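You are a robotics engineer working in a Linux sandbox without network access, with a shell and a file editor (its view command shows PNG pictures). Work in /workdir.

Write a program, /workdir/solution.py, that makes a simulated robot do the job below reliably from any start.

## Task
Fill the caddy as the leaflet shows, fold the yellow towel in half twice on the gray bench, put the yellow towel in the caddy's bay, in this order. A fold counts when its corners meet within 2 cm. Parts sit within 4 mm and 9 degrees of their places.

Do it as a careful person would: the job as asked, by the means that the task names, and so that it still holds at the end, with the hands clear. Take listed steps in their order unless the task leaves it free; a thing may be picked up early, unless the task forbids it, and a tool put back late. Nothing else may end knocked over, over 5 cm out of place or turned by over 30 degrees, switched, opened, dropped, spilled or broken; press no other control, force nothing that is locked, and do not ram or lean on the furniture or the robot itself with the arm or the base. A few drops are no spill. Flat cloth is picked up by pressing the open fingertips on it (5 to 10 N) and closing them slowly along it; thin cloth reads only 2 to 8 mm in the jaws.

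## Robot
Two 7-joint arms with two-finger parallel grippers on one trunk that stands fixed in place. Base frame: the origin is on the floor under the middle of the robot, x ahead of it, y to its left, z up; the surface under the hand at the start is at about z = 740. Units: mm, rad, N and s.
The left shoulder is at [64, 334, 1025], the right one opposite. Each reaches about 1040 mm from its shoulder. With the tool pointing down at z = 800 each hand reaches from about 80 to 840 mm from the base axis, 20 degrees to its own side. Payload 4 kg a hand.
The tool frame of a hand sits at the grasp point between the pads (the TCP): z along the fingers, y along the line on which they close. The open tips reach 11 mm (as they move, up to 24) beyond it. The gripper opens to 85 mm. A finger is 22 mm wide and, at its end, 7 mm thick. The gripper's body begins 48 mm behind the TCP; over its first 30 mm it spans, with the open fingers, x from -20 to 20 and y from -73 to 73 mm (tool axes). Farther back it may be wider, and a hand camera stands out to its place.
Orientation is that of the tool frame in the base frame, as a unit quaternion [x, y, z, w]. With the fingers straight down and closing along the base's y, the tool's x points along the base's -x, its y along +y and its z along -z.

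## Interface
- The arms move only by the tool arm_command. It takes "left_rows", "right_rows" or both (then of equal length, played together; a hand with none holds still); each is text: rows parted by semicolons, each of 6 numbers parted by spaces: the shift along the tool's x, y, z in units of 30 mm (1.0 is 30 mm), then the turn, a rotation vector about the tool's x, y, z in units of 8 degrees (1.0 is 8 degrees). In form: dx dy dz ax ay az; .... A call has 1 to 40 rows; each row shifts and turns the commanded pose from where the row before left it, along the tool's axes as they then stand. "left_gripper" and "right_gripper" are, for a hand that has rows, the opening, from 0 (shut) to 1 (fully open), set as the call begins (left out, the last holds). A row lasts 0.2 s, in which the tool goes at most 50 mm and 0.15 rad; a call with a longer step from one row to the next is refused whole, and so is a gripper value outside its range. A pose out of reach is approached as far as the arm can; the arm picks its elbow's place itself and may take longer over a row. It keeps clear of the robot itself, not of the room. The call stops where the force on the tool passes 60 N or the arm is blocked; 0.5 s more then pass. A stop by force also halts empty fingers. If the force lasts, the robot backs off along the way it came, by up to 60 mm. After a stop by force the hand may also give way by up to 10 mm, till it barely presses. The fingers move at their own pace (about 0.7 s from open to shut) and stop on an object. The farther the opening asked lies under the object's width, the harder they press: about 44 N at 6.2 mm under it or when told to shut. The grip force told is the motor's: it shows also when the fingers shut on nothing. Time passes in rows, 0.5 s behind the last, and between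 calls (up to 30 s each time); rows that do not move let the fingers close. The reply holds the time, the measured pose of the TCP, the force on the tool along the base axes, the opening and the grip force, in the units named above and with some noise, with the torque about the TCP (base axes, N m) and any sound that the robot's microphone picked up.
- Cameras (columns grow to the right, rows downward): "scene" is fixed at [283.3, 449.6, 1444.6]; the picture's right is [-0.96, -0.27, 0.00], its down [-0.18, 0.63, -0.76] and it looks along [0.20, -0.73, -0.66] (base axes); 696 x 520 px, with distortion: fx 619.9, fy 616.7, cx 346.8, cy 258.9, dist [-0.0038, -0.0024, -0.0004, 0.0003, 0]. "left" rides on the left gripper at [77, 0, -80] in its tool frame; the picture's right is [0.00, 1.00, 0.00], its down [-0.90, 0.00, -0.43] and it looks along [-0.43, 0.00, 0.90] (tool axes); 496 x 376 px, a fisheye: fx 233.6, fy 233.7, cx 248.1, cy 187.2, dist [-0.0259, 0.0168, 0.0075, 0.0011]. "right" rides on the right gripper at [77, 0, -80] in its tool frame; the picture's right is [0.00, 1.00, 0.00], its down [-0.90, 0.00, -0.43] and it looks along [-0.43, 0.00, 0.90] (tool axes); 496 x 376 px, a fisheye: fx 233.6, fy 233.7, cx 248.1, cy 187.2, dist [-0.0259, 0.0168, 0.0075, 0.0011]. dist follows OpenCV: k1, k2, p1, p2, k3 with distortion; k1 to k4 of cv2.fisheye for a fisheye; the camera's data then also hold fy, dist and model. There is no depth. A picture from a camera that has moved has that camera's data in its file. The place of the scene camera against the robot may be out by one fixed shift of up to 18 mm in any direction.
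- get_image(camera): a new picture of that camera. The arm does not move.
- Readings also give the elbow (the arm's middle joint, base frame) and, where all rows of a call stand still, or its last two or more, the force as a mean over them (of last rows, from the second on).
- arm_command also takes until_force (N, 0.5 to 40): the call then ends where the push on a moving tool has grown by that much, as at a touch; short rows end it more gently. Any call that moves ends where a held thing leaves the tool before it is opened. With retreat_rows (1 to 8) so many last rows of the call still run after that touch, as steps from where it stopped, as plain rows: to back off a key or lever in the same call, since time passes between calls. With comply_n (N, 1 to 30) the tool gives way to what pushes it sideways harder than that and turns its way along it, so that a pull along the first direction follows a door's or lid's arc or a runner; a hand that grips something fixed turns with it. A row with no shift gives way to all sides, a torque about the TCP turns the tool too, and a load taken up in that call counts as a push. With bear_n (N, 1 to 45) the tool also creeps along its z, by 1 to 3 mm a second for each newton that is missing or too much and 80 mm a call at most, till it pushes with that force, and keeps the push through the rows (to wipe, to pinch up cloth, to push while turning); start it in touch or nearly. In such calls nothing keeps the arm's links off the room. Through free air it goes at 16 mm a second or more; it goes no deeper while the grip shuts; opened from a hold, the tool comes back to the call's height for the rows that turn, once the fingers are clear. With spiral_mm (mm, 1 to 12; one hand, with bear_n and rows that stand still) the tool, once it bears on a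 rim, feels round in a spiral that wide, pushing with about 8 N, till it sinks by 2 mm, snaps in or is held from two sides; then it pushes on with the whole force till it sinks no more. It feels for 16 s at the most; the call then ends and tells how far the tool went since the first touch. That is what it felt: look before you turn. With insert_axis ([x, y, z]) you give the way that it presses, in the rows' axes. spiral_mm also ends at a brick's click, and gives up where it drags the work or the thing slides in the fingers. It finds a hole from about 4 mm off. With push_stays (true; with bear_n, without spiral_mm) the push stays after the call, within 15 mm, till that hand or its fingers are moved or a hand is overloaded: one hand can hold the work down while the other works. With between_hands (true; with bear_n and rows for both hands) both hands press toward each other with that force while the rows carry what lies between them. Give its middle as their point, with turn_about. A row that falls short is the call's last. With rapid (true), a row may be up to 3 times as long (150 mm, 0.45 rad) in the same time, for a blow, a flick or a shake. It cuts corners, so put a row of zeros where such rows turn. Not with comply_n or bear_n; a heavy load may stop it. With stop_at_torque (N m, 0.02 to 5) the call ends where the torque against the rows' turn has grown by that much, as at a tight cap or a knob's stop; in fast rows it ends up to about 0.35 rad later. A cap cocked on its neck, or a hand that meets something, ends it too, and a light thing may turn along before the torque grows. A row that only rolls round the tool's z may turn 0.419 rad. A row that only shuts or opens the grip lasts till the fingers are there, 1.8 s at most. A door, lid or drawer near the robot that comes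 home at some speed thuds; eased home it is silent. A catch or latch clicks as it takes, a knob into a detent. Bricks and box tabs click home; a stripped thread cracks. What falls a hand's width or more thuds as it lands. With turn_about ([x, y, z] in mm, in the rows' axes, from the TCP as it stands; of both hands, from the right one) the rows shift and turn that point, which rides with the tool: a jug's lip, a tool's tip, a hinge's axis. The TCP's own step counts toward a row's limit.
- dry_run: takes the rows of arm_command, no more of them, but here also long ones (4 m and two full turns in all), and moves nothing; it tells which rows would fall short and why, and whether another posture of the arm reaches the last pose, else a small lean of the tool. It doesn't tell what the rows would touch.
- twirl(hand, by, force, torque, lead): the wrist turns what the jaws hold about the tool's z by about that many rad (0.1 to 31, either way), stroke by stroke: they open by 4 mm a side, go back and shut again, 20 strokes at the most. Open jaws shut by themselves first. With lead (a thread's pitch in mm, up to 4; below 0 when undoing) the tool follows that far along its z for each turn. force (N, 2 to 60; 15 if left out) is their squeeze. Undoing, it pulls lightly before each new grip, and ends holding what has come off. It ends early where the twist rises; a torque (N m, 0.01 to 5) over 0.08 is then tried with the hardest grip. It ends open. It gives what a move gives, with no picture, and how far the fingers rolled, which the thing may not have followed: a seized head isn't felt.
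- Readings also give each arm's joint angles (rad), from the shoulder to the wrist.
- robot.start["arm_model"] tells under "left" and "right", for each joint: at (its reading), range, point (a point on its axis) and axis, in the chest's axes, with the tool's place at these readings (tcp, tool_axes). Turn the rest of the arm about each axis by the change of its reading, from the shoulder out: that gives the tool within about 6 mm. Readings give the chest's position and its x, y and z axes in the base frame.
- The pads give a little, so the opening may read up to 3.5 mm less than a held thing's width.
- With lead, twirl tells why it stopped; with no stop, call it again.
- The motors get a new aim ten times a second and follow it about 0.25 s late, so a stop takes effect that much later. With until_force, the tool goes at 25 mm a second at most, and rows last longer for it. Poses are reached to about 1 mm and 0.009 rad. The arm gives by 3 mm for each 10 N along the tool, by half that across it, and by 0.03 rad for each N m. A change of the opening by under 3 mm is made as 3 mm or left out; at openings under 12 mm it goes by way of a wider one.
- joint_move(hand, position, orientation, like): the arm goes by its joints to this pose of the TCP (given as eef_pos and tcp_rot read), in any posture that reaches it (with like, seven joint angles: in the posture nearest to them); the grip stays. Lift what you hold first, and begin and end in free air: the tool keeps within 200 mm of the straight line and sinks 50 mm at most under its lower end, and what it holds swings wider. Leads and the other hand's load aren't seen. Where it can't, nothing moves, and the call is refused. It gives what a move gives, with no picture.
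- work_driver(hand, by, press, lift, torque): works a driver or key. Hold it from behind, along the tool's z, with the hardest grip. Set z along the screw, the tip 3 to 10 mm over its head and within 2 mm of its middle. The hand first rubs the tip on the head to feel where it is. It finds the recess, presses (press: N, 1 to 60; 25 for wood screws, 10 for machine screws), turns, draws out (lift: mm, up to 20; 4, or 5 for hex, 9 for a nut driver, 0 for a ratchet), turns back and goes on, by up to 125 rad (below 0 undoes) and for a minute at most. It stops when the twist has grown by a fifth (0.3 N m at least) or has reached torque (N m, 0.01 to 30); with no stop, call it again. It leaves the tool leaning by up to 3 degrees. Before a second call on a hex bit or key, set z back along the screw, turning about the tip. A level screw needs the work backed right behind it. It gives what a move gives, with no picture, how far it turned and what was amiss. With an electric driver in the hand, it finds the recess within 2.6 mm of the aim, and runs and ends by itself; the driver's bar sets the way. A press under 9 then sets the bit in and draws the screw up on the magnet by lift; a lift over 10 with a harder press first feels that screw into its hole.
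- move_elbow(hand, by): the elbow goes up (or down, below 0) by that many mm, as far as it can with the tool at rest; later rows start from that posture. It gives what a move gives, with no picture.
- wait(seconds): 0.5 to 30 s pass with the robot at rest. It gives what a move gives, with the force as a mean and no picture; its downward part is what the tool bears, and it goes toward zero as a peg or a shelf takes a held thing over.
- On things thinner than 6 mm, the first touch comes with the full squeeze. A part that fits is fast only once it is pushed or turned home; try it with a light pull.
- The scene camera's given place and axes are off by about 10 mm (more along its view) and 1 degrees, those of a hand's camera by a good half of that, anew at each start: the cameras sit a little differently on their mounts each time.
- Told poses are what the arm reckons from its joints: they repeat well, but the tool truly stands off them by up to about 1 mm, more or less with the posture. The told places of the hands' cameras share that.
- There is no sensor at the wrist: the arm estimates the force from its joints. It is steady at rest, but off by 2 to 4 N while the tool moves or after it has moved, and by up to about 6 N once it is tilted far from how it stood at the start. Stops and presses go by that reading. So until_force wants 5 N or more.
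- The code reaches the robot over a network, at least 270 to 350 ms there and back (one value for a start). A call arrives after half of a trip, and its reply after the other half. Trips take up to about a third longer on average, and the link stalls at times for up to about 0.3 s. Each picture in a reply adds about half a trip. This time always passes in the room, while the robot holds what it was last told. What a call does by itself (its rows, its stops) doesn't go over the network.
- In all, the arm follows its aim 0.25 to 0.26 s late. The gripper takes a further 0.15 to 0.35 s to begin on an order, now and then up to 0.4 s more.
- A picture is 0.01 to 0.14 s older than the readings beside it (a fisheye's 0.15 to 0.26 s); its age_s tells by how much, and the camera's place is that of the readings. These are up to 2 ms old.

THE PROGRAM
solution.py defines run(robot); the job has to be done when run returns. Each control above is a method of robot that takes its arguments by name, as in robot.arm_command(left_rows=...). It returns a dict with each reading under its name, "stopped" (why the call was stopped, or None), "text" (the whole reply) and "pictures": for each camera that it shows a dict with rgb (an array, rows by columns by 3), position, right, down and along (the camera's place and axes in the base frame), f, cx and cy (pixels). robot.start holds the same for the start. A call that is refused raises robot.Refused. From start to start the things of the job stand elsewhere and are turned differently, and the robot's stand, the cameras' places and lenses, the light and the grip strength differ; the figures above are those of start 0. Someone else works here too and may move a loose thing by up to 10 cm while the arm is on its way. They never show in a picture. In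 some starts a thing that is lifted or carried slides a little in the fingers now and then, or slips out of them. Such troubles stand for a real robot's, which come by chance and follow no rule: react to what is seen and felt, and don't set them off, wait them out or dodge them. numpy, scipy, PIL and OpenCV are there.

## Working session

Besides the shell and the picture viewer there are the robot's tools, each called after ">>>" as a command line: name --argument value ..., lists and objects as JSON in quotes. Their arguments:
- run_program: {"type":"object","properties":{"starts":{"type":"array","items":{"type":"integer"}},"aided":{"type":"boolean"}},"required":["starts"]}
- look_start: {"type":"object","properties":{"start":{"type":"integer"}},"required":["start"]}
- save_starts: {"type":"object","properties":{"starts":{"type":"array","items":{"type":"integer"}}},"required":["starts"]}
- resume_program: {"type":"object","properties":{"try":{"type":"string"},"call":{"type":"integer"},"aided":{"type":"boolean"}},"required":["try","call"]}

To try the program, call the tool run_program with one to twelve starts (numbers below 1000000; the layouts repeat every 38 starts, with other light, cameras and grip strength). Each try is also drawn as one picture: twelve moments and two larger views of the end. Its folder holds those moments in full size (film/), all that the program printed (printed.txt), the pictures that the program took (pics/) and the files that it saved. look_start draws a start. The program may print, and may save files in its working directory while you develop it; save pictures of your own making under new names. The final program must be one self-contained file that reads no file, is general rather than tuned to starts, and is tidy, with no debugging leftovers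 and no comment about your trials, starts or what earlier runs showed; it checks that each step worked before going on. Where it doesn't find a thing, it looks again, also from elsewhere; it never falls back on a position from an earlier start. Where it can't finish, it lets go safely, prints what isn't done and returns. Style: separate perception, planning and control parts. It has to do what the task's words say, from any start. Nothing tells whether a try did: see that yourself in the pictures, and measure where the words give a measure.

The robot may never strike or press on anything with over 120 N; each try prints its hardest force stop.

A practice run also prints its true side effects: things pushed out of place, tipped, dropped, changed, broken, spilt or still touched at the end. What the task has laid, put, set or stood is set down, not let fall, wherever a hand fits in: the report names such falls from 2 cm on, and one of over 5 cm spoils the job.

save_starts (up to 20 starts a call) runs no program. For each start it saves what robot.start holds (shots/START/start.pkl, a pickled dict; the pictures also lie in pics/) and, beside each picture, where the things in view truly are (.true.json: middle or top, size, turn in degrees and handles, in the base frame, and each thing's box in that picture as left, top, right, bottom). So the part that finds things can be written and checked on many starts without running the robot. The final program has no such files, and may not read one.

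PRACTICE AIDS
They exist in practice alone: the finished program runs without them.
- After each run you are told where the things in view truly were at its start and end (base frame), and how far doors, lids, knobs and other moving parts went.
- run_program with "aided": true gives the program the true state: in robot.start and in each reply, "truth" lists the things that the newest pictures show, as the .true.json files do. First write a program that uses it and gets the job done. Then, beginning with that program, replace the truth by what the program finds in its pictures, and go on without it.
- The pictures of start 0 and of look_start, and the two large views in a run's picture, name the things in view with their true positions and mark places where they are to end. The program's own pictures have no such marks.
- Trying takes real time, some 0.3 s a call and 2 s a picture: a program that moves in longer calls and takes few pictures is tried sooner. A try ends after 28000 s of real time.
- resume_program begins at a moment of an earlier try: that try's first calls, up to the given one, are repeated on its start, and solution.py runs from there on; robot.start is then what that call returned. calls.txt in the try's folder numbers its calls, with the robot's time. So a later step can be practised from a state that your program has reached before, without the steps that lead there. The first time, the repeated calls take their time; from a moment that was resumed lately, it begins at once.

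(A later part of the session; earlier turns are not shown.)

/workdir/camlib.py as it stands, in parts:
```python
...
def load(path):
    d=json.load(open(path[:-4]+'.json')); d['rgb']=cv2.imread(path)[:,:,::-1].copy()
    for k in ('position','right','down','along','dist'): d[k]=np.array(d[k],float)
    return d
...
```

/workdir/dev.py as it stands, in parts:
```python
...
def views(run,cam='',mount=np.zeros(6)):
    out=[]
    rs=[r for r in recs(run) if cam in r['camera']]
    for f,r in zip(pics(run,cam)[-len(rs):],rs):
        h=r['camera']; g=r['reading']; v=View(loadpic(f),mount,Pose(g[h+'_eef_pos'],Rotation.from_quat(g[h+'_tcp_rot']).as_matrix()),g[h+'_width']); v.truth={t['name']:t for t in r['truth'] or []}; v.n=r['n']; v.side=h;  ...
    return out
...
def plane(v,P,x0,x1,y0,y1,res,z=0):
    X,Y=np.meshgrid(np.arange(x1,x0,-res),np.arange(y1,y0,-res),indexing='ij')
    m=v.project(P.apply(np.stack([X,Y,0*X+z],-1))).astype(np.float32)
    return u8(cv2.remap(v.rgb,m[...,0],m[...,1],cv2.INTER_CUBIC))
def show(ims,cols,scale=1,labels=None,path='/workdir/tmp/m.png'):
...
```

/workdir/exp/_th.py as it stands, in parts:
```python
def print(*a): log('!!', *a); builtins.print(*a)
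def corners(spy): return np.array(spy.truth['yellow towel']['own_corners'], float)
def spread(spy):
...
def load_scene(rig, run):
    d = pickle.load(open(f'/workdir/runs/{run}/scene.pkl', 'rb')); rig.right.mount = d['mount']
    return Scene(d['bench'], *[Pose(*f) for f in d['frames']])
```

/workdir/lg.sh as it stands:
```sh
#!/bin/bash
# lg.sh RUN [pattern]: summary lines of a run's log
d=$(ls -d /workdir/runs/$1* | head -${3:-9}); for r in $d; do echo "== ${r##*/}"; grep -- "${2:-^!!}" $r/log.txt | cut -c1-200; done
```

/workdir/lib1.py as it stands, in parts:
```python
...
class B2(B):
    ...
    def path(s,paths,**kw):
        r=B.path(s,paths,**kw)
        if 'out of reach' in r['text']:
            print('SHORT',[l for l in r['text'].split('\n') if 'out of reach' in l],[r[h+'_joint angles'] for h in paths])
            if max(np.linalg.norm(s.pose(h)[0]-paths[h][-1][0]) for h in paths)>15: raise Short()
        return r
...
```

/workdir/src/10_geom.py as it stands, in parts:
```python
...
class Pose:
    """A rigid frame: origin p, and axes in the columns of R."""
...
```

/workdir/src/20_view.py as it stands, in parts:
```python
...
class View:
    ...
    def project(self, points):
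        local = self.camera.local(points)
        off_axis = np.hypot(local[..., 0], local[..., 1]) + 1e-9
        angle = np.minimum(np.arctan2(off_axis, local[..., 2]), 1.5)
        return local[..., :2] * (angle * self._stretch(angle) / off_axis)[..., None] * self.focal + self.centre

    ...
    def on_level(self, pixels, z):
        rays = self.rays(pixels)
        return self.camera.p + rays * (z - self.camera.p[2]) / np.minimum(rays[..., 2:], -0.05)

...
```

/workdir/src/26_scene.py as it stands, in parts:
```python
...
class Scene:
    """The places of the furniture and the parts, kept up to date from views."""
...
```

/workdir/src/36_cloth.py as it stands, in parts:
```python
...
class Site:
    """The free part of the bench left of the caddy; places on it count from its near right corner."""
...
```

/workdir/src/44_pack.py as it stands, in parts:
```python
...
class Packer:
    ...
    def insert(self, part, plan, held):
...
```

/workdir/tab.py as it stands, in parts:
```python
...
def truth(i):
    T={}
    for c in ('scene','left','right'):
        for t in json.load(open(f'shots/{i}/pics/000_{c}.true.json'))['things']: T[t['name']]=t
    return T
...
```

```bash
cd /workdir; ./lg.sh 036
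```

```text
== 036_start13
!! STEP fetch #9 t21.2
!!   look#12 area 0.20 cut 0 C [[94,18,1],[39,73,24],[188,31,1],[194,-59,3]]
!!   pinch r w3.1 at[83,17] corner 15
!!   look#31 area 0.25 cut 0 C [[344,107,1],[412,93,1],[276,175,1],[145,124,1]]
!! STEP open_out #31 t74.8
!! towel: the fingers did not catch it
!!   look#44 area 0.27 cut 0 C [[343,107,1],[413,91,1],[274,173,1],[139,126,1]]
!! STEP open_out #44 t111.9
!!   pinch l w2.7 at[131,75] corner 47
!!   look#54 area 0.19 cut 135 C [[191,319,15],[222,232,2],[273,350,18],[367,375,24]]
!!   look#61 area 0.37 cut 0 C [[190,317,15],[223,232,2],[271,349,18],[357,372,20]]
!!   pinch l w2.4 at[394,438] corner 64
!!   look#72 area 0.17 cut 104 C [[296,270,1],[206,247,1],[311,302,2],[438,356,1]]
!!   look#79 area 0.39 cut 0 C [[297,270,1],[206,247,1],[309,301,3],[462,358,1]]
!!   pinch l w3.1 at[251,373] corner 72
!! towel: it slipped from the fingers
!! STEP fetch #90 t231.4
!!   look#95 area 0.38 cut 0 C [[302,273,1],[193,346,14],[271,363,1],[418,433,1]]
!!   pinch r w2.4 at[251,282] corner 50
!!   look#106 area 0.24 cut 0 C [[352,86,2],[230,100,1],[93,144,7],[277,147,2]]
!! STEP open_out #106 t272.8
!!   pinch l w2.4 at[117,145] corner 30
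!!   look#116 area 0.25 cut 92 C [[132,191,31],[266,173,14],[407,363,23],[294,228,13]]
!!   look#121 area 0.35 cut 0 C [[132,190,31],[266,173,14],[419,357,4],[294,228,13]]
!!   pinch l w3.7 at[150,264] corner 77
!!   look#131 area 0.15 cut 125 C [[347,379,44],[228,300,6],[280,197,3],[306,360,45]]
!!   look#140 area 0.27 cut 0 C [[346,372,42],[228,301,7],[280,197,3],[305,360,45]]
!!   pinch l w4.1 at[416,420] corner 73
!!   look#151 area 0.21 cut 164 C [[373,350,55],[289,272,1],[164,282,1],[350,311,8]]
!!   look#158 area 0.34 cut 0 C [[383,339,54],[289,272,1],[164,282,1],[350,310,7]]
!! towel: no two opposite corners were found
!!   look#167 area 0.33 cut 0 C [[383,339,54],[289,272,1],[164,282,1],[350,310,7]]
!! STEP open_out #167 t429.4
!! towel: the fingers did not catch it
!! STEP fetch #177 t460.1
!!   look#182 area 0.34 cut 0 C [[378,336,53],[289,273,1],[151,287,5],[348,309,7]]
!! towel: the fingers did not catch it
!!   look#198 area 0.35 cut 0 C [[368,336,51],[289,273,1],[146,284,3],[348,309,8]]
!! STEP open_out #198 t505.1
!!   pinch l w2.7 at[170,297] corner 22
!!   look#208 area 0.31 cut 154 C [[110,240,14],[339,198,9],[385,396,15],[294,257,14]]
!!   look#215 area 0.51 cut 0 C [[110,240,14],[339,198,9],[428,414,52],[294,257,14]]
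!!   pinch l w2.4 at[135,262] corner 35
!!   look#225 area 0.22 cut 103 C [[371,392,18],[208,289,26],[169,237,6],[346,280,1]]
!!   look#232 area 0.37 cut 0 C [[393,475,9],[208,289,26],[169,237,5],[345,280,1]]
!!   pinch l w2.7 at[393,454] corner 4
!!   look#243 area 0.25 cut 106 C [[402,412,18],[201,304,28],[170,226,1],[309,241,1]]
!!   look#250 area 0.37 cut 0 C [[396,435,29],[201,304,28],[170,226,1],[309,240,1]]
!! towel: no two opposite corners were found
!! FAILED 
== 036_start21
!! STEP fetch #9 t21.2
!!   look#12 area 0.19 cut 0 C [[213,44,1],[197,127,26],[322,36,1],[273,-47,1]]
!!   pinch r w3.5 at[219,108] corner 19
!!   look#31 area 0.34 cut 0 C [[268,154,1],[368,60,6],[162,211,18],[70,165,5]]
!! STEP open_out #31 t78.0
!!   pinch l w3.1 at[92,162] corner 5
!!   look#41 area 0.34 cut 104 C [[334,303,1],[155,156,24],[193,284,31],[396,416,7]]
!!   look#46 area 0.45 cut 0 C [[334,303,1],[155,156,24],[192,285,30],[388,429,1]]
!!   pinch l w2.4 at[171,169] corner 9
!!   look#56 area 0.34 cut 131 C [[235,241,6],[403,414,20],[260,333,1],[245,135,10]]
!!   look#61 area 0.46 cut 0 C [[235,240,5],[415,405,25],[259,332,1],[245,135,10]]
!!   pinch l w2.1 at[429,417] corner 5
!!   look#72 area 0.42 cut 122 C [[202,215,9],[399,386,13],[234,312,1],[217,127,1]]
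!!   look#77 area 0.50 cut 0 C [[203,215,9],[397,382,16],[233,312,1],[217,127,1]]
!! towel: no two opposite corners were found
!!   look#84 area 0.51 cut 0 C [[203,215,9],[397,382,16],[233,312,1],[217,127,1]]
!! STEP open_out #84 t219.1
!!   pinch l w2.4 at[166,276] corner 57
!!   look#94 area 0.25 cut 154 C [[359,384,24],[325,289,4],[146,246,4],[322,331,9]]
!!   look#99 area 0.41 cut 0 C [[373,364,27],[325,289,4],[146,246,4],[322,331,9]]
!!   pinch l w2.8 at[175,286] corner 44
!!   look#109 area 0.13 cut 122 C [[259,186,4],[215,324,41],[376,376,14],[281,321,34]]
!!   look#114 area 0.29 cut 0 C [[259,186,3],[213,321,39],[346,425,8],[279,320,35]]
!!   pinch l w2.8 at[398,432] corner 46
!!   look#125 area 0.18 cut 103 C [[209,197,1],[282,241,18],[387,376,8],[251,346,20]]
!!   look#130 area 0.32 cut 0 C [[209,197,1],[281,241,17],[372,381,8],[250,346,19]]
!! towel: no two opposite corners were found
!! STEP fetch #134 t357.0
!!   look#137 area 0.30 cut 0 C [[209,197,1],[281,241,17],[372,381,8],[250,346,19]]
!! towel: the fingers did not catch it
!!   look#149 area 0.33 cut 0 C [[208,194,1],[281,240,19],[371,380,8],[249,346,19]]
!! STEP open_out #149 t387.6
!!   pinch l w2.8 at[407,431] corner 51
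!!   look#160 area 0.13 cut 87 C [[272,205,2],[299,272,3],[394,357,28],[288,269,26]]
!!   look#165 area 0.28 cut 0 C [[272,205,3],[299,272,3],[428,364,31],[287,270,25]]
!!   pinch l w3.1 at[407,426] corner 48
!!   look#176 area 0.17 cut 99 C [[273,195,1],[298,242,4],[423,387,1],[269,277,18]]
!!   look#181 area 0.30 cut 0 C [[273,195,1],[297,242,4],[423,384,1],[268,276,17]]
!!   pinch l w3.5 at[237,351] corner 64
!!   look#191 area 0.14 cut 102 C [[260,301,28],[262,237,10],[262,297,1],[395,357,13]]
!!   look#196 area 0.28 cut 0 C [[260,301,28],[262,236,10],[262,296,1],[427,367,27]]
!! towel: no two opposite corners were found
!! STEP fetch #200 t526.2
!!   look#203 area 0.27 cut 0 C [[260,301,28],[262,236,10],[262,296,1],[427,367,27]]
!!   pinch r w2.8 at[274,272] corner 19
!!   look#214 area 0.28 cut 0 C [[204,154,1],[325,70,1],[310,75,1],[165,191,1]]
!! STEP open_out #214 t563.0
!!   pinch l w2.8 at[154,171] corner 34
!! towel: it slipped from the fingers
!!   look#229 area 0.39 cut 0 C [[300,240,1],[182,205,7],[248,294,44],[406,445,8]]
!! STEP open_out #229 t607.9
!!   pinch l w2.4 at[419,431] corner 9
!!   look#240 area 0.39 cut 120 C [[262,231,1],[131,226,7],[322,183,9],[394,404,13]]
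!!   look#245 area 0.46 cut 0 C [[262,231,1],[131,226,7],[322,183,9],[390,423,17]]
!!   pinch l w8.4 at[148,253] corner 28
!!   look#255 area 0.37 cut 123 C [[264,315,1],[379,399,22],[223,210,10],[192,145,22]]
!!   look#260 area 0.46 cut 0 C [[264,315,1],[379,402,16],[223,210,10],[192,145,22]]
!!   pinch l w5.2 at[163,278] corner 81
!!   look#270 area 0.17 cut 132 C [[307,163,6],[262,325,1],[362,355,19],[277,360,10]]
!!   look#275 area 0.34 cut 0 C [[307,162,6],[262,325,1],[364,349,19],[276,360,11]]
!! towel: no two opposite corners were found
!! FAILED 
== 036_start30
!! STEP fetch #9 t21.3
!!   look#14 area 0.26 cut 0 C [[186,-87,1],[183,-4,12],[298,-84,1],[228,-166,11]]
!!   pinch r w4.8 at[207,-30] corner 18
!!   look#34 area 0.33 cut 0 C [[242,137,22],[316,74,18],[236,196,1],[94,151,3]]
!! STEP open_out #34 t80.0
!!   pinch l w2.5 at[114,138] corner 6
!!   look#44 area 0.25 cut 98 C [[219,336,4],[234,127,1],[297,209,19],[383,419,7]]
!!   look#51 area 0.32 cut 0 C [[219,336,4],[234,127,1],[297,208,18],[380,419,8]]
!!   pinch l w4.0 at[396,414] corner 17
!!   look#62 area 0.20 cut 108 C [[232,345,9],[250,163,1],[307,212,1],[384,410,17]]
!!   look#69 area 0.32 cut 0 C [[231,345,8],[250,163,1],[307,210,1],[382,424,13]]
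!!   pinch l w9.2 at[406,429] corner 28
!!   look#80 area 0.22 cut 90 C [[242,358,7],[244,162,1],[317,214,5],[386,397,14]]
!!   look#87 area 0.34 cut 0 C [[242,359,7],[244,162,1],[316,213,2],[394,433,15]]
!! towel: no two opposite corners were found
!!   look#96 area 0.34 cut 0 C [[242,359,7],[244,162,1],[316,213,2],[394,433,15]]
!! STEP open_out #96 t234.7
!!   pinch l w2.8 at[417,429] corner 46
!!   look#107 area 0.18 cut 91 C [[232,375,14],[279,195,1],[320,280,1],[388,397,58]]
!!   look#114 area 0.32 cut 0 C [[232,376,14],[279,196,1],[320,280,1],[379,409,42]]
!!   pinch l w2.8 at[411,425] corner 28
!!   look#125 area 0.16 cut 99 C [[228,354,9],[271,211,1],[325,293,1],[384,394,27]]
!!   look#132 area 0.34 cut 0 C [[227,354,8],[271,211,1],[325,293,1],[376,440,47]]
!!   pinch l w6.5 at[398,446] corner 19
!!   look#143 area 0.24 cut 117 C [[284,360,5],[173,206,3],[327,262,1],[393,400,30]]
!!   look#150 area 0.37 cut 0 C [[285,360,5],[173,206,3],[327,262,1],[405,444,23]]
!! towel: no two opposite corners were found
!! STEP fetch #154 t386.3
!!   look#159 area 0.36 cut 0 C [[285,360,5],[173,206,3],[327,262,1],[405,444,23]]
!!   pinch r w2.5 at[191,227] corner 7
!!   look#170 area 0.43 cut 0 C [[218,142,4],[335,48,1],[120,133,1],[139,196,3]]
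!! STEP open_out #170 t428.2
!!   pinch l w2.8 at[129,101] corner 34
!!   look#180 area 0.27 cut 130 C [[125,236,1],[297,305,1],[375,389,29],[369,252,14]]
!!   look#187 area 0.40 cut 0 C [[125,236,1],[297,305,1],[357,395,22],[369,252,14]]
!! towel: the fingers did not catch it
!!   look#202 area 0.41 cut 0 C [[113,236,2],[292,303,1],[349,389,20],[361,248,17]]
!! STEP open_out #202 t510.6
!!   pinch l w6.5 at[137,268] corner 39
!!   look#212 area 0.17 cut 77 C [[362,408,22],[271,277,45],[244,305,1],[255,211,1]]
!!   look#219 area 0.20 cut 0 C [[378,452,1],[271,277,45],[244,305,1],[255,211,1]]
!!   pinch l w3.2 at[387,432] corner 2
!!   look#230 area 0.27 cut 102 C [[399,411,12],[277,334,1],[214,121,1],[238,326,10]]
!!   look#237 area 0.41 cut 0 C [[398,399,29],[277,334,1],[214,121,1],[239,326,11]]
!! towel: the fingers did not catch it
!! STEP fetch #247 t626.6
!!   look#252 area 0.39 cut 0 C [[397,399,29],[278,333,1],[214,121,2],[228,329,8]]
!! towel: the fingers did not catch it
!!   look#266 area 0.42 cut 0 C [[397,390,29],[275,330,1],[210,121,1],[226,326,11]]
!! STEP open_out #266 t669.0
!!   pinch l w4.0 at[193,286] corner 51
!!   look#276 area 0.19 cut 139 C [[301,209,1],[163,330,18],[276,318,25],[375,428,26]]
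!!   look#283 area 0.33 cut 0 C [[301,209,1],[163,330,18],[276,318,24],[378,430,28]]
!!   pinch l w6.0 at[180,324] corner 4
!!   look#293 area 0.17 cut 112 C [[257,311,25],[397,410,13],[258,242,1],[268,306,17]]
!!   look#300 area 0.28 cut 0 C [[257,312,25],[380,420,26],[257,243,2],[268,306,17]]
!!   pinch l w3.2 at[410,415] corner 37
!!   look#311 area 0.16 cut 160 C [[299,267,13],[394,381,31],[279,223,3],[166,319,1]]
!!   look#318 area 0.32 cut 0 C [[300,266,13],[409,380,34],[279,223,3],[166,319,1]]
!! towel: no two opposite corners were found
!! FAILED 
== 036_start7
!! STEP fetch #9 t20.8
!!   look#12 area 0.24 cut 0 C [[200,115,3],[150,177,24],[315,73,1],[293,8,8]]
!!   pinch r w2.5 at[182,174] corner 29
!!   look#33 area 0.29 cut 0 C [[235,196,5],[365,15,15],[164,167,8],[119,204,3]]
!! STEP open_out #33 t75.8
!!   pinch l w2.9 at[92,179] corner 38
!!   look#43 area 0.18 cut 138 C [[192,321,14],[247,181,1],[265,352,1],[342,411,9]]
!!   look#50 area 0.37 cut 0 C [[193,323,13],[247,181,1],[267,354,1],[349,409,1]]
!!   pinch l w2.5 at[216,329] corner 11
!! towel: it slipped from the fingers
!!   look#66 area 0.36 cut 0 C [[114,331,7],[236,167,1],[191,342,1],[272,430,1]]
!! STEP open_out #66 t155.7
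!!   pinch l w2.9 at[141,344] corner 25
!!   look#76 area 0.24 cut 139 C [[382,395,12],[242,259,4],[143,237,1],[355,286,1]]
!!   look#83 area 0.41 cut 0 C [[408,426,48],[242,259,4],[143,237,1],[355,285,1]]
!! towel: the fingers did not catch it
!! STEP fetch #93 t228.6
!!   look#98 area 0.40 cut 0 C [[407,456,21],[231,258,3],[141,235,1],[346,282,1]]
!!   pinch r w3.2 at[151,253] corner 12
!!   look#109 area 0.42 cut 0 C [[111,206,1],[217,98,1],[336,72,12],[184,75,2]]
!! STEP open_out #109 t276.5
!!   pinch l w2.5 at[100,220] corner 9
!!   look#119 area 0.24 cut 107 C [[396,456,12],[286,256,1],[219,129,1],[280,332,1]]
!!   look#126 area 0.38 cut 0 C [[399,454,15],[286,256,1],[219,129,1],[280,332,1]]
!! towel: the fingers did not catch it
!!   look#141 area 0.39 cut 0 C [[412,448,12],[293,262,1],[228,133,1],[284,338,1]]
!! STEP open_out #141 t355.9
!!   pinch l w4.4 at[413,431] corner 7
!!   look#152 area 0.34 cut 98 C [[402,412,10],[196,260,1],[174,112,1],[198,284,1]]
!! towel: the fingers did not catch it
!! STEP fetch #162 t415.0
!!   look#167 area 0.43 cut 0 C [[368,443,14],[195,261,1],[172,105,1],[196,285,1]]
!!   pinch r w2.5 at[188,131] corner 8
!!   look#178 area 0.37 cut 0 C [[102,154,3],[203,148,17],[350,48,1],[130,143,3]]
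!! STEP open_out #178 t457.7
!!   pinch l w3.6 at[89,181] corner 22
!!   look#188 area 0.20 cut 126 C [[393,391,9],[306,367,5],[201,189,1],[216,323,3]]
!!   look#195 area 0.40 cut 0 C [[393,399,8],[306,367,5],[200,189,1],[216,323,3]]
!!   pinch l w2.5 at[377,423] corner 14
!!   look#206 area 0.14 cut 92 C [[412,418,13],[265,301,3],[221,162,1],[262,322,12]]
!!   look#213 area 0.30 cut 0 C [[426,414,24],[264,301,3],[221,162,1],[262,323,11]]
!!   pinch l w2.9 at[424,432] corner 23
!!   look#224 area 0.17 cut 127 C [[413,410,35],[296,279,3],[213,196,13],[339,224,1]]
!!   look#231 area 0.31 cut 0 C [[419,415,27],[296,279,3],[213,196,13],[340,224,1]]
!! towel: no two opposite corners were found
!!   look#240 area 0.31 cut 0 C [[419,415,27],[296,279,3],[213,196,13],[340,224,1]]
!! FAILED 
```

```bash
cd /workdir && cat > tmp/top.py <<'E'
import sys; sys.path.insert(0,'/workdir')
from dev import *
# top.py cols run:n,n ... : rectified views with true corners
ims=[];L=[]
for a in sys.argv[2:]:
    run,ns=a.split(':'); d=pickle.load(open(f'runs/{run}/scene.pkl','rb')); sc=Scene(d['bench'],*[Pose(*f) for f in d['frames']]); S=Site(sc)
    for v in views(run,'right',d['mount']):
        if v.n in eval(ns+','):
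            im=plane(v,Pose(S.corner),-30,480,-30,500,1.5,4).copy()
            for k,c in enumerate(v.truth.get('yellow towel',{}).get('own_corners',[])):
                q=v.on_level(v.project(np.array(c,float)),744)-S.corner; cv2.putText(im,str(k),(int((500-q[1])/1.5)-3,int((480-q[0])/1.5)+3),0,0.4,(255,0,0),1)
            ims.append(im); L.append(f'{run[4:]} {v.n}')
show(ims,int(sys.argv[1]),min(1.5,1300/353/int(sys.argv[1])),L)
E
python3 tmp/top.py 5 036_start21:31,46,61,77,99 036_start30:34,51,69,87,170 036_start7:33,50,83,109,126
```

```text
(no output)
```

View /workdir/tmp/m.png

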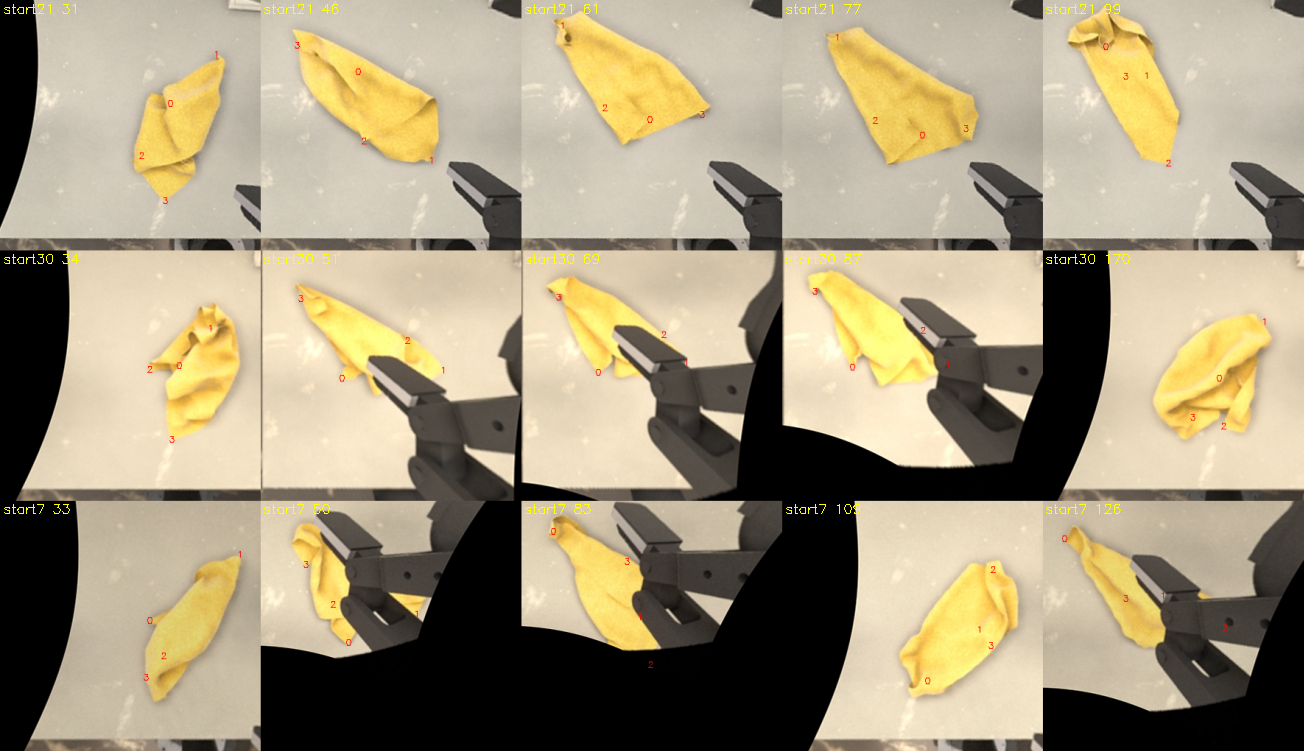

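```bash
cd /workdir; ls; wc -l src/*.py; cat src/36_cloth.py src/46_fold.py
```

```text
__pycache__
build.sh
camlib.py
dev.py
exp
kin.py
lg.sh
lib0.py
lib1.py
montage.py
pics
runs
sheet.py
shots
solution.py
src
start0
tab.py
tmp
top.py
vw.py
    10 src/00_head.py
   106 src/10_geom.py
   141 src/15_models.py
   179 src/20_view.py
   235 src/22_furniture.py
   293 src/24_parts.py
   188 src/26_scene.py
   110 src/28_towel.py
   106 src/30_kin.py
    98 src/32_room.py
   182 src/34_grips.py
   135 src/36_cloth.py
   155 src/40_arm.py
   112 src/42_survey.py
   163 src/44_pack.py
   230 src/46_fold.py
    38 src/90_dev.py
  2481 total
# ============================================================================
# Planning: handling the towel
# ============================================================================

FINGERTIPS = vec(0, 0, fingertip_reach(0))
F1 = [228, 68, -62]
RUN_UP = 95.0  # hanging cloth first grazes the bench this far, so that its hem trails and does not tuck under


class Site:
    """The free part of the bench left of the caddy; places on it count from its near right corner."""

    def __init__(self, scene):
        front, _, _, left = scene.bench
        x, y = CADDY_HALF
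        caddy = scene.caddy.apply(box_corners(-x, x, -y, y, 0, 0))[:, 1].max()
        self.corner = vec(max(front, 280), max(caddy + 45, min(-60, left - 490)), BENCH_Z)

    def at(self, ahead, aside, height=0.0):
        return self.corner + (ahead, aside, height)


@dataclass(frozen=True)
class Station:
    """A point on the way of held cloth, the way it faces there, and how far the fingers lean that way."""
    point: np.ndarray
    direction: float
    lean: float = 0.0

    def moved(self, ahead=0.0, up=0.0, lean=None):
        point = self.point + ahead * heading(self.direction) + up * UP
        return Station(point, self.direction, self.lean if lean is None else lean)


@dataclass(frozen=True)
class Hold:
    """How a hand stands to a station: how far to its left, with its camera on which side, and leaning toward that."""
    aside: float = 0.0
    facing: float = 0.0
    splay: float = 0.0

    def pose(self, reach, station, opening=0.0, slack=0.14):
        R = rot_z(station.direction) @ rot_y(-station.lean) @ hand_down(self.facing, self.splay)
        point = station.point + self.aside * heading(station.direction + 90)
        return leaned(reach, point, R, fingertip_reach(opening) * UP, slack)


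def leaned(reach, point, R, offset, slack=0.14):
    """A tool pose that has its point `offset` at a point, with axes R or tilted as little as the arm needs."""
    angles = np.radians(np.arange(-60, 61, 3))
    tilts = np.array(list(itertools.product(angles, angles)))
    across = unit(at_height(R[:, 0], 0))
    axes = Rotation.from_rotvec(tilts @ [across, np.cross(UP, across)]).as_matrix() @ R
    places = point - axes @ offset
    lack = np.maximum(slack - reach.slack(*reach.joints(places, axes)), 0)
    best = (np.hypot(tilts[:, 0], 1.4 * tilts[:, 1]) + 20 * lack).argmin()
    return Pose(places[best], axes[best])


def overlook(reach, camera):
    """A pose of the right hand from which its camera looks down from a place."""
    return leaned(reach, camera, hand_down(80, 10), CAMERA_AT, 0.2)


def rest_pose(reach, site, side):
    """Where a hand waits while the other works on the site."""
    station = Station(site.at(120, 500, 250), 60) if side == "left" else Station(site.at(100, -230, 300), -20)
    return Hold().pose(reach, station)


def tip_pinch(outline, tip, inset, facing):
    """The station and hold that pinch a tip of the cloth, with the camera about on the side `facing`."""
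    inward = outline.inward(tip)
    return Station(tip + inset * heading(inward), inward), Hold(facing=90 if wrap(facing - inward) > 0 else -90)


def pair_pinch(left, right):
    """The station between two points, facing across the line through them, and half their distance."""
    return Station((left + right) / 2, bearing(left - right) - 90), distance(left, right) / 2


def heap_tip(outline, scene):
    """A point that sticks out of a heap, away from the caddy's walls, and best toward the right arm."""
    local = np.abs(scene.caddy.local(outline.border)[:, :2]) - CADDY_HALF
    from_walls = np.where(local.max(axis=1) > 0, np.linalg.norm(np.maximum(local, 0), axis=1), -local.max(axis=1))
    out = outline.border - outline.middle
    score = np.linalg.norm(out, axis=1) + 0.3 * out @ heading(200) + 4 * np.minimum(from_walls, 50)
    return outline.border[score.argmax()]


def trailing(start, end):
    """Stations that hang cloth from one hand over a point, then draw it out along the bench toward another."""
    direction = bearing(end - start)
    last = Station(end, direction).moved(up=15)
    return [Station(start, direction).moved(up=450), last.moved(-25, 10), last]


def laying(end, direction, length, lean=-30):
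    """Stations that lay hanging cloth of a length flat on the bench, drawing it up to a point."""
    last = Station(end, direction, lean).moved(up=12)
    return [last.moved(-length - RUN_UP, length + 4, lean / 3), last.moved(-length, length - 30, lean / 3),
            last.moved(-length / 2, length / 2 - 22, 2 * lean / 3), last.moved(-25, 3), last]


def turning(start, end, height):
    """Stations that lift cloth at one station and turn it on its way to another."""
    turn = wrap(end.direction - start.direction)
    shares = np.linspace(0, 1, int(abs(turn) / 30) + 2)[:-1]
    return [start.moved(up=40, lean=0)] + [
        Station(at_height(start.point + (end.point - start.point) * s, BENCH_Z + height), start.direction + turn * s)
        for s in shares]


def stowing(start, caddy, lead):
    """Stations that turn the folded towel on the bench and draw it over the caddy's left wall into the bay.

    The fingers hold it `lead` ahead of its middle.
    """
    def in_caddy(x, y, z, direction):
        return Station(caddy.apply(vec(x, y, z)), caddy.yaw + direction)

    entry = in_caddy(25, 225, 12, -72)
    turn = wrap(entry.direction - start.direction)
    first, last = (station.moved(-lead - 30).point for station in (start, entry))
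    swing = [Station(at_height(first + (last - first) * s, entry.point[2]), start.direction + turn * s ** 1.5)
             .moved(lead + 30) for s in np.linspace(0, 1, 6)]
    x = BAY_MIDDLE[0]
    return swing + [in_caddy(x - 20, 195, 50, -76), in_caddy(x, 125, 55, -86), in_caddy(x, 60, 50, -90),
                    in_caddy(x, 30, 35, -90), in_caddy(x, -lead, 16, -90)]


def misfit(panel, folds):
    """By how much a panel differs at most from the towel folded so many times, either way round."""
    sizes = [np.divide(sides, FOLDED[folds]) + CREASE[folds] for sides in (TOWEL, TOWEL[::-1])]
    return min(np.abs(np.r_[panel.lengths - length, panel.widths - width]).max() for length, width in sizes)
# ============================================================================
# Control: folding the towel and stowing it
# ============================================================================

class Folder:
    """Opens the towel out, folds it and lays it in the bay; each step is chosen from a new look at it."""

    def __init__(self, rig, scene):
        self.rig, self.scene = rig, scene
        self.left, self.right = rig.left, rig.right
        self.place = scene.caddy.apply(vec(40, 230, 0))  # where the towel is expected
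        self.folds = 0
        self.restarts = 0

    @property
    def site(self):
        return Site(self.scene)

    def fold_and_stow(self):
        troubles = 0
        for _ in range(40):
            try:
                if troubles > 1:
                    troubles = 0
                    self.fetch()
                elif self.advance():
                    return
                troubles = 0
            except Trouble as trouble:
                print(f"towel: {trouble}")
                troubles += 1
                self.let_go()
        raise Trouble("the towel could not be folded and laid in the bay")

    def advance(self):
        """Look at the towel and take the step that it calls for; True once it lies folded in the bay."""
        self.rest(self.left)
        outline = self.look(self.place, (400, 330, 270)[self.folds], (3, 5, 8)[self.folds])
        panel = outline.panel(10)
        if self.folds == 2 and self.lies_in_bay(outline):
            return True
        while self.folds and not self.is_neat(panel, self.folds):
            self.folds -= 1
        if self.folds == 2:
            self.stow(panel)
        elif self.folds == 1:
            self.fold_strip(panel)
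        elif self.is_neat(panel, 0):
            self.fold_sheet(panel)
        elif outline.area > 0.75 * np.prod(TOWEL):
            self.lay_anew(outline, panel)
        else:
            self.open_out(outline)
        return False

    def is_neat(self, panel, folds):
        return misfit(panel, folds) < 14 and panel.stray < 12 and panel.blunt < 16

    def lies_in_bay(self, outline):
        return (np.abs(self.scene.caddy.local(outline.middle) - BAY_MIDDLE) < 50).all()

    # ---- the steps

    def fetch(self):
        """Take the towel from wherever it lies and draw it out on the site."""
        arm, site = self.right, self.site
        self.rest(self.left)
        self.folds = 0
        outline = self.look(self.place, 380, 15)
        station, hold = tip_pinch(outline, heap_tip(outline, self.scene), 24, 20)
        self.pinch({arm: hold}, station, 40)
        self.convey({arm: hold}, [station.moved(up=380)])
        self.lay({arm: Hold(facing=70)}, trailing(site.at(75, 220), site.at(330, 60)), 40)
        self.place = site.at(200, 140)

    def open_out(self, outline):
        """Get two opposite corners in hand, then two neighbouring ones, and lay the towel flat by these."""
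        site = self.site
        self.place = site.at(200, 200)
        for _ in range(3):
            outline, tip = self.trail_left(outline)
            if distance(tip, self.fingertips(self.left)) > 0.855 * np.hypot(*TOWEL):
                break
            self.release([self.left], 40)
            self.rest(self.left)
            outline = self.look(self.place, 400, 5)
        else:
            raise Trouble("no two opposite corners were found")
        self.join_left(outline, tip, laying(site.at(300, 205), 5, 200, 0))
        self.release([self.right], 40)
        outline = self.look(site.at(170, 170), 300, 3, whole=False)
        self.join_left(outline, outline.farthest_along(200), laying(site.at(30 + TOWEL[1], 170), 0, TOWEL[1] - 15, 0))
        self.release([self.left, self.right], 40)
        self.place = site.at(170, 170)

    def trail_left(self, outline):
        """Draw the towel out by its nearest tip and keep hold; tells the new outline and the tip of its tail."""
        arm, site = self.left, self.site
        station, hold = tip_pinch(outline, outline.farthest_from(site.at(400, 200)), 20, 10)
        self.rest(self.right)
        self.pinch({arm: hold}, station, 36)
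        self.convey({arm: hold}, [station.moved(up=150)])
        self.convey({arm: Hold()}, trailing(site.at(70, 80), site.at(400, 410)))
        outline = self.look(site.at(170, 150), 330, 5, whole=False)
        return outline, outline.farthest_from(self.fingertips(arm))

    def join_left(self, outline, tip, stations):
        """Pinch a tip with the right hand, while the left holds another, and lay the towel down by both."""
        station, hold = tip_pinch(outline, tip, 17, 70)
        self.pinch({self.right: hold}, station, 32)
        start, half = pair_pinch(self.fingertips(self.left), self.fingertips(self.right))
        holds = {self.left: Hold(half, 90), self.right: Hold(-half, 90)}
        self.convey(holds, turning(start, stations[0], stations[0].point[2] - BENCH_Z) + stations)

    def lay_anew(self, outline, panel):
        """Take a spread towel by its near corners, hang it and lay it flat."""
        corners = [outline.farthest_along(panel.direction + turn) for turn in (135, -135)]
        edge, half = pair_pinch(*corners)
        length = TOWEL[int(2 * half > np.mean(TOWEL))]
        start, holds = edge.moved(10), {self.left: Hold(half - 12, 90), self.right: Hold(12 - half, 90)}
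        self.pinch(holds, start, 28)
        stations = laying(self.site.at(30 + length, 10 + half), 0, length - 12, 0)
        self.lay(holds, turning(start.moved(30), stations[0], length) + stations, 28)
        self.place = self.site.at(30 + length / 2, 10 + half)

    def fold_sheet(self, panel):
        """Lift the towel by the middles of two sides, so that it hangs double, and lay it along the site."""
        start, half = pair_pinch(*panel.flanks)
        holds = {self.left: Hold(half - 13, 90), self.right: Hold(13 - half, 90)}
        self.pinch(holds, start, 50)
        site, length = self.site, panel.lengths.mean() / 2
        end = site.at(F1[0], F1[1])
        stations = laying(end, F1[2], length)
        self.folds, self.place = 1, end - length / 2 * heading(F1[2])
        self.lay(holds, turning(start, stations[0], length + 25) + stations, 16)

    def fold_strip(self, panel):
        """Do the same with the halved towel, whose crease lies on the right."""
        start, half = pair_pinch(*panel.flanks)
        holds = {self.left: Hold(half - 16, 90), self.right: Hold(9 - half, -90, -8)}
        self.pinch(holds, start, 70, 10)
        end, length = self.site.at(205, 115), panel.lengths.mean() / 2
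        stations = laying(end, 0, length)
        self.folds, self.place = 2, end - length / 2 * heading(0)
        self.lay(holds, turning(start, stations[0], length + 25) + stations, 16)

    def stow(self, panel):
        """Pinch all layers at the last crease and draw the towel into the bay."""
        holds, half = {self.right: Hold(0, 90)}, panel.lengths.mean() / 2
        start = Station(panel.middle, panel.direction).moved(half + 4 - FULL_OPENING / 2)
        self.pinch(holds, start, FULL_OPENING, 10, -40)
        self.place = self.scene.caddy.apply(BAY_MIDDLE)
        self.convey(holds, stowing(start.moved(-40), self.scene.caddy, half - 62), 13)
        self.release([self.right], FULL_OPENING)

    # ---- looking and handling

    def look(self, point, height, thickness, whole=True):
        """The towel's outline, seen from over a point and, if need be, from elsewhere too."""
        arm, views = self.right, []
        elsewhere = [self.site.at(200, 200), self.scene.caddy.p, self.site.at(100, 0), self.site.at(300, 100)]
        for _ in range(6):
            arm.go(overlook(arm.reach, at_height(point, BENCH_Z + height)), Relief(self.scene), FULL_OPENING)
            views.append(arm.look())
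            outline = find_towel(views, self.scene, thickness)
            if outline is None and elsewhere:
                point, height = elsewhere.pop(0), 400
            elif outline is not None and whole and len(outline.cut) and len(views) < 4:
                point = (outline.cut.mean(axis=0) + outline.middle) / 2
            elif outline is not None:
                return outline
        raise Trouble("the towel was not found")

    def rest(self, arm):
        pose = rest_pose(arm.reach, self.site, arm.side)
        if not arm.is_at(pose):
            arm.go(pose, Relief(self.scene))

    @staticmethod
    def fingertips(arm):
        return at_height(arm.pose.apply(FINGERTIPS), BENCH_Z)

    def pinch(self, holds, station, opening, force=7, sweep=0.0):
        """Press the open fingertips on the cloth and close them along it, moving ahead by `sweep` meanwhile."""
        poses = {arm: hold.pose(arm.reach, station.moved(up=8), opening, 0.05) for arm, hold in holds.items()}
        for arm in sorted(holds, key=lambda arm: arm is self.left):
            arm.go(holds[arm].pose(arm.reach, station.moved(up=100), opening), Relief(self.scene), opening)
        self.rig.move({arm: [pose.shifted(45 * UP)] for arm, pose in poses.items()}, 30, settle=0)
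        self.rig.move({arm: [pose] for arm, pose in poses.items()}, until_force=force + 3)
        self.rig.play({arm: [arm.aim] * 6 for arm in holds}, settle=0, bear_n=force)
        rows = round(opening / 4.4) if sweep else 1
        self.rig.play({arm: between(arm.aim, arm.aim.shifted(sweep * heading(station.direction)), rows)
                       for arm in holds}, 0, bear_n=force)
        if not all(arm.holds(0.3) for arm in holds):
            raise Trouble("the fingers did not catch it")

    def convey(self, holds, stations, step=28.0):
        """Take held cloth through stations."""
        paths = {arm: [hold.pose(arm.reach, station) for station in stations] for arm, hold in holds.items()}
        stopped = self.rig.move(paths, step, 0)
        if stopped or not all(arm.is_at(path[-1]) for arm, path in paths.items()):
            raise Trouble(f"the hands did not get it to its place: {stopped or 'out of reach'}")
        if not all(arm.holds(0.3) for arm in holds):
            raise Trouble("it slipped from the fingers")

    def lay(self, holds, stations, opening):
        self.convey(holds, stations)
        self.release(list(holds), opening)

    def release(self, arms, opening):
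        """Open the fingers, draw them out of the cloth and rise."""
        self.rig.play({arm: [arm.aim] for arm in arms}, opening, 0)
        paths = {}
        for arm in arms:
            clear = arm.pose.backed(35).apply(FINGERTIPS)
            paths[arm] = [leaned(arm.reach, point, arm.pose.R, FINGERTIPS) for point in (clear, clear + 60 * UP)]
        self.rig.move(paths, 15, settle=0)

    def let_go(self):
        """Set down on the site whatever is still in the fingers, and open them."""
        site, arms = self.site, [self.left, self.right]
        for arm in arms:
            if not arm.holds(0.3):
                self.release([arm], 40)
        arms = [arm for arm in arms if arm.holds(0.3)]
        if arms:
            spots = [np.clip(self.fingertips(arm), site.at(100, 20), site.at(330, 420)) for arm in arms]
            self.rig.move({arm: [leaned(arm.reach, at_height(spot, z), arm.pose.R, FINGERTIPS)
                                 for z in (arm.pose.p[2], BENCH_Z + 25)] for arm, spot in zip(arms, spots)}, 25)
            self.release(arms, 40)
```

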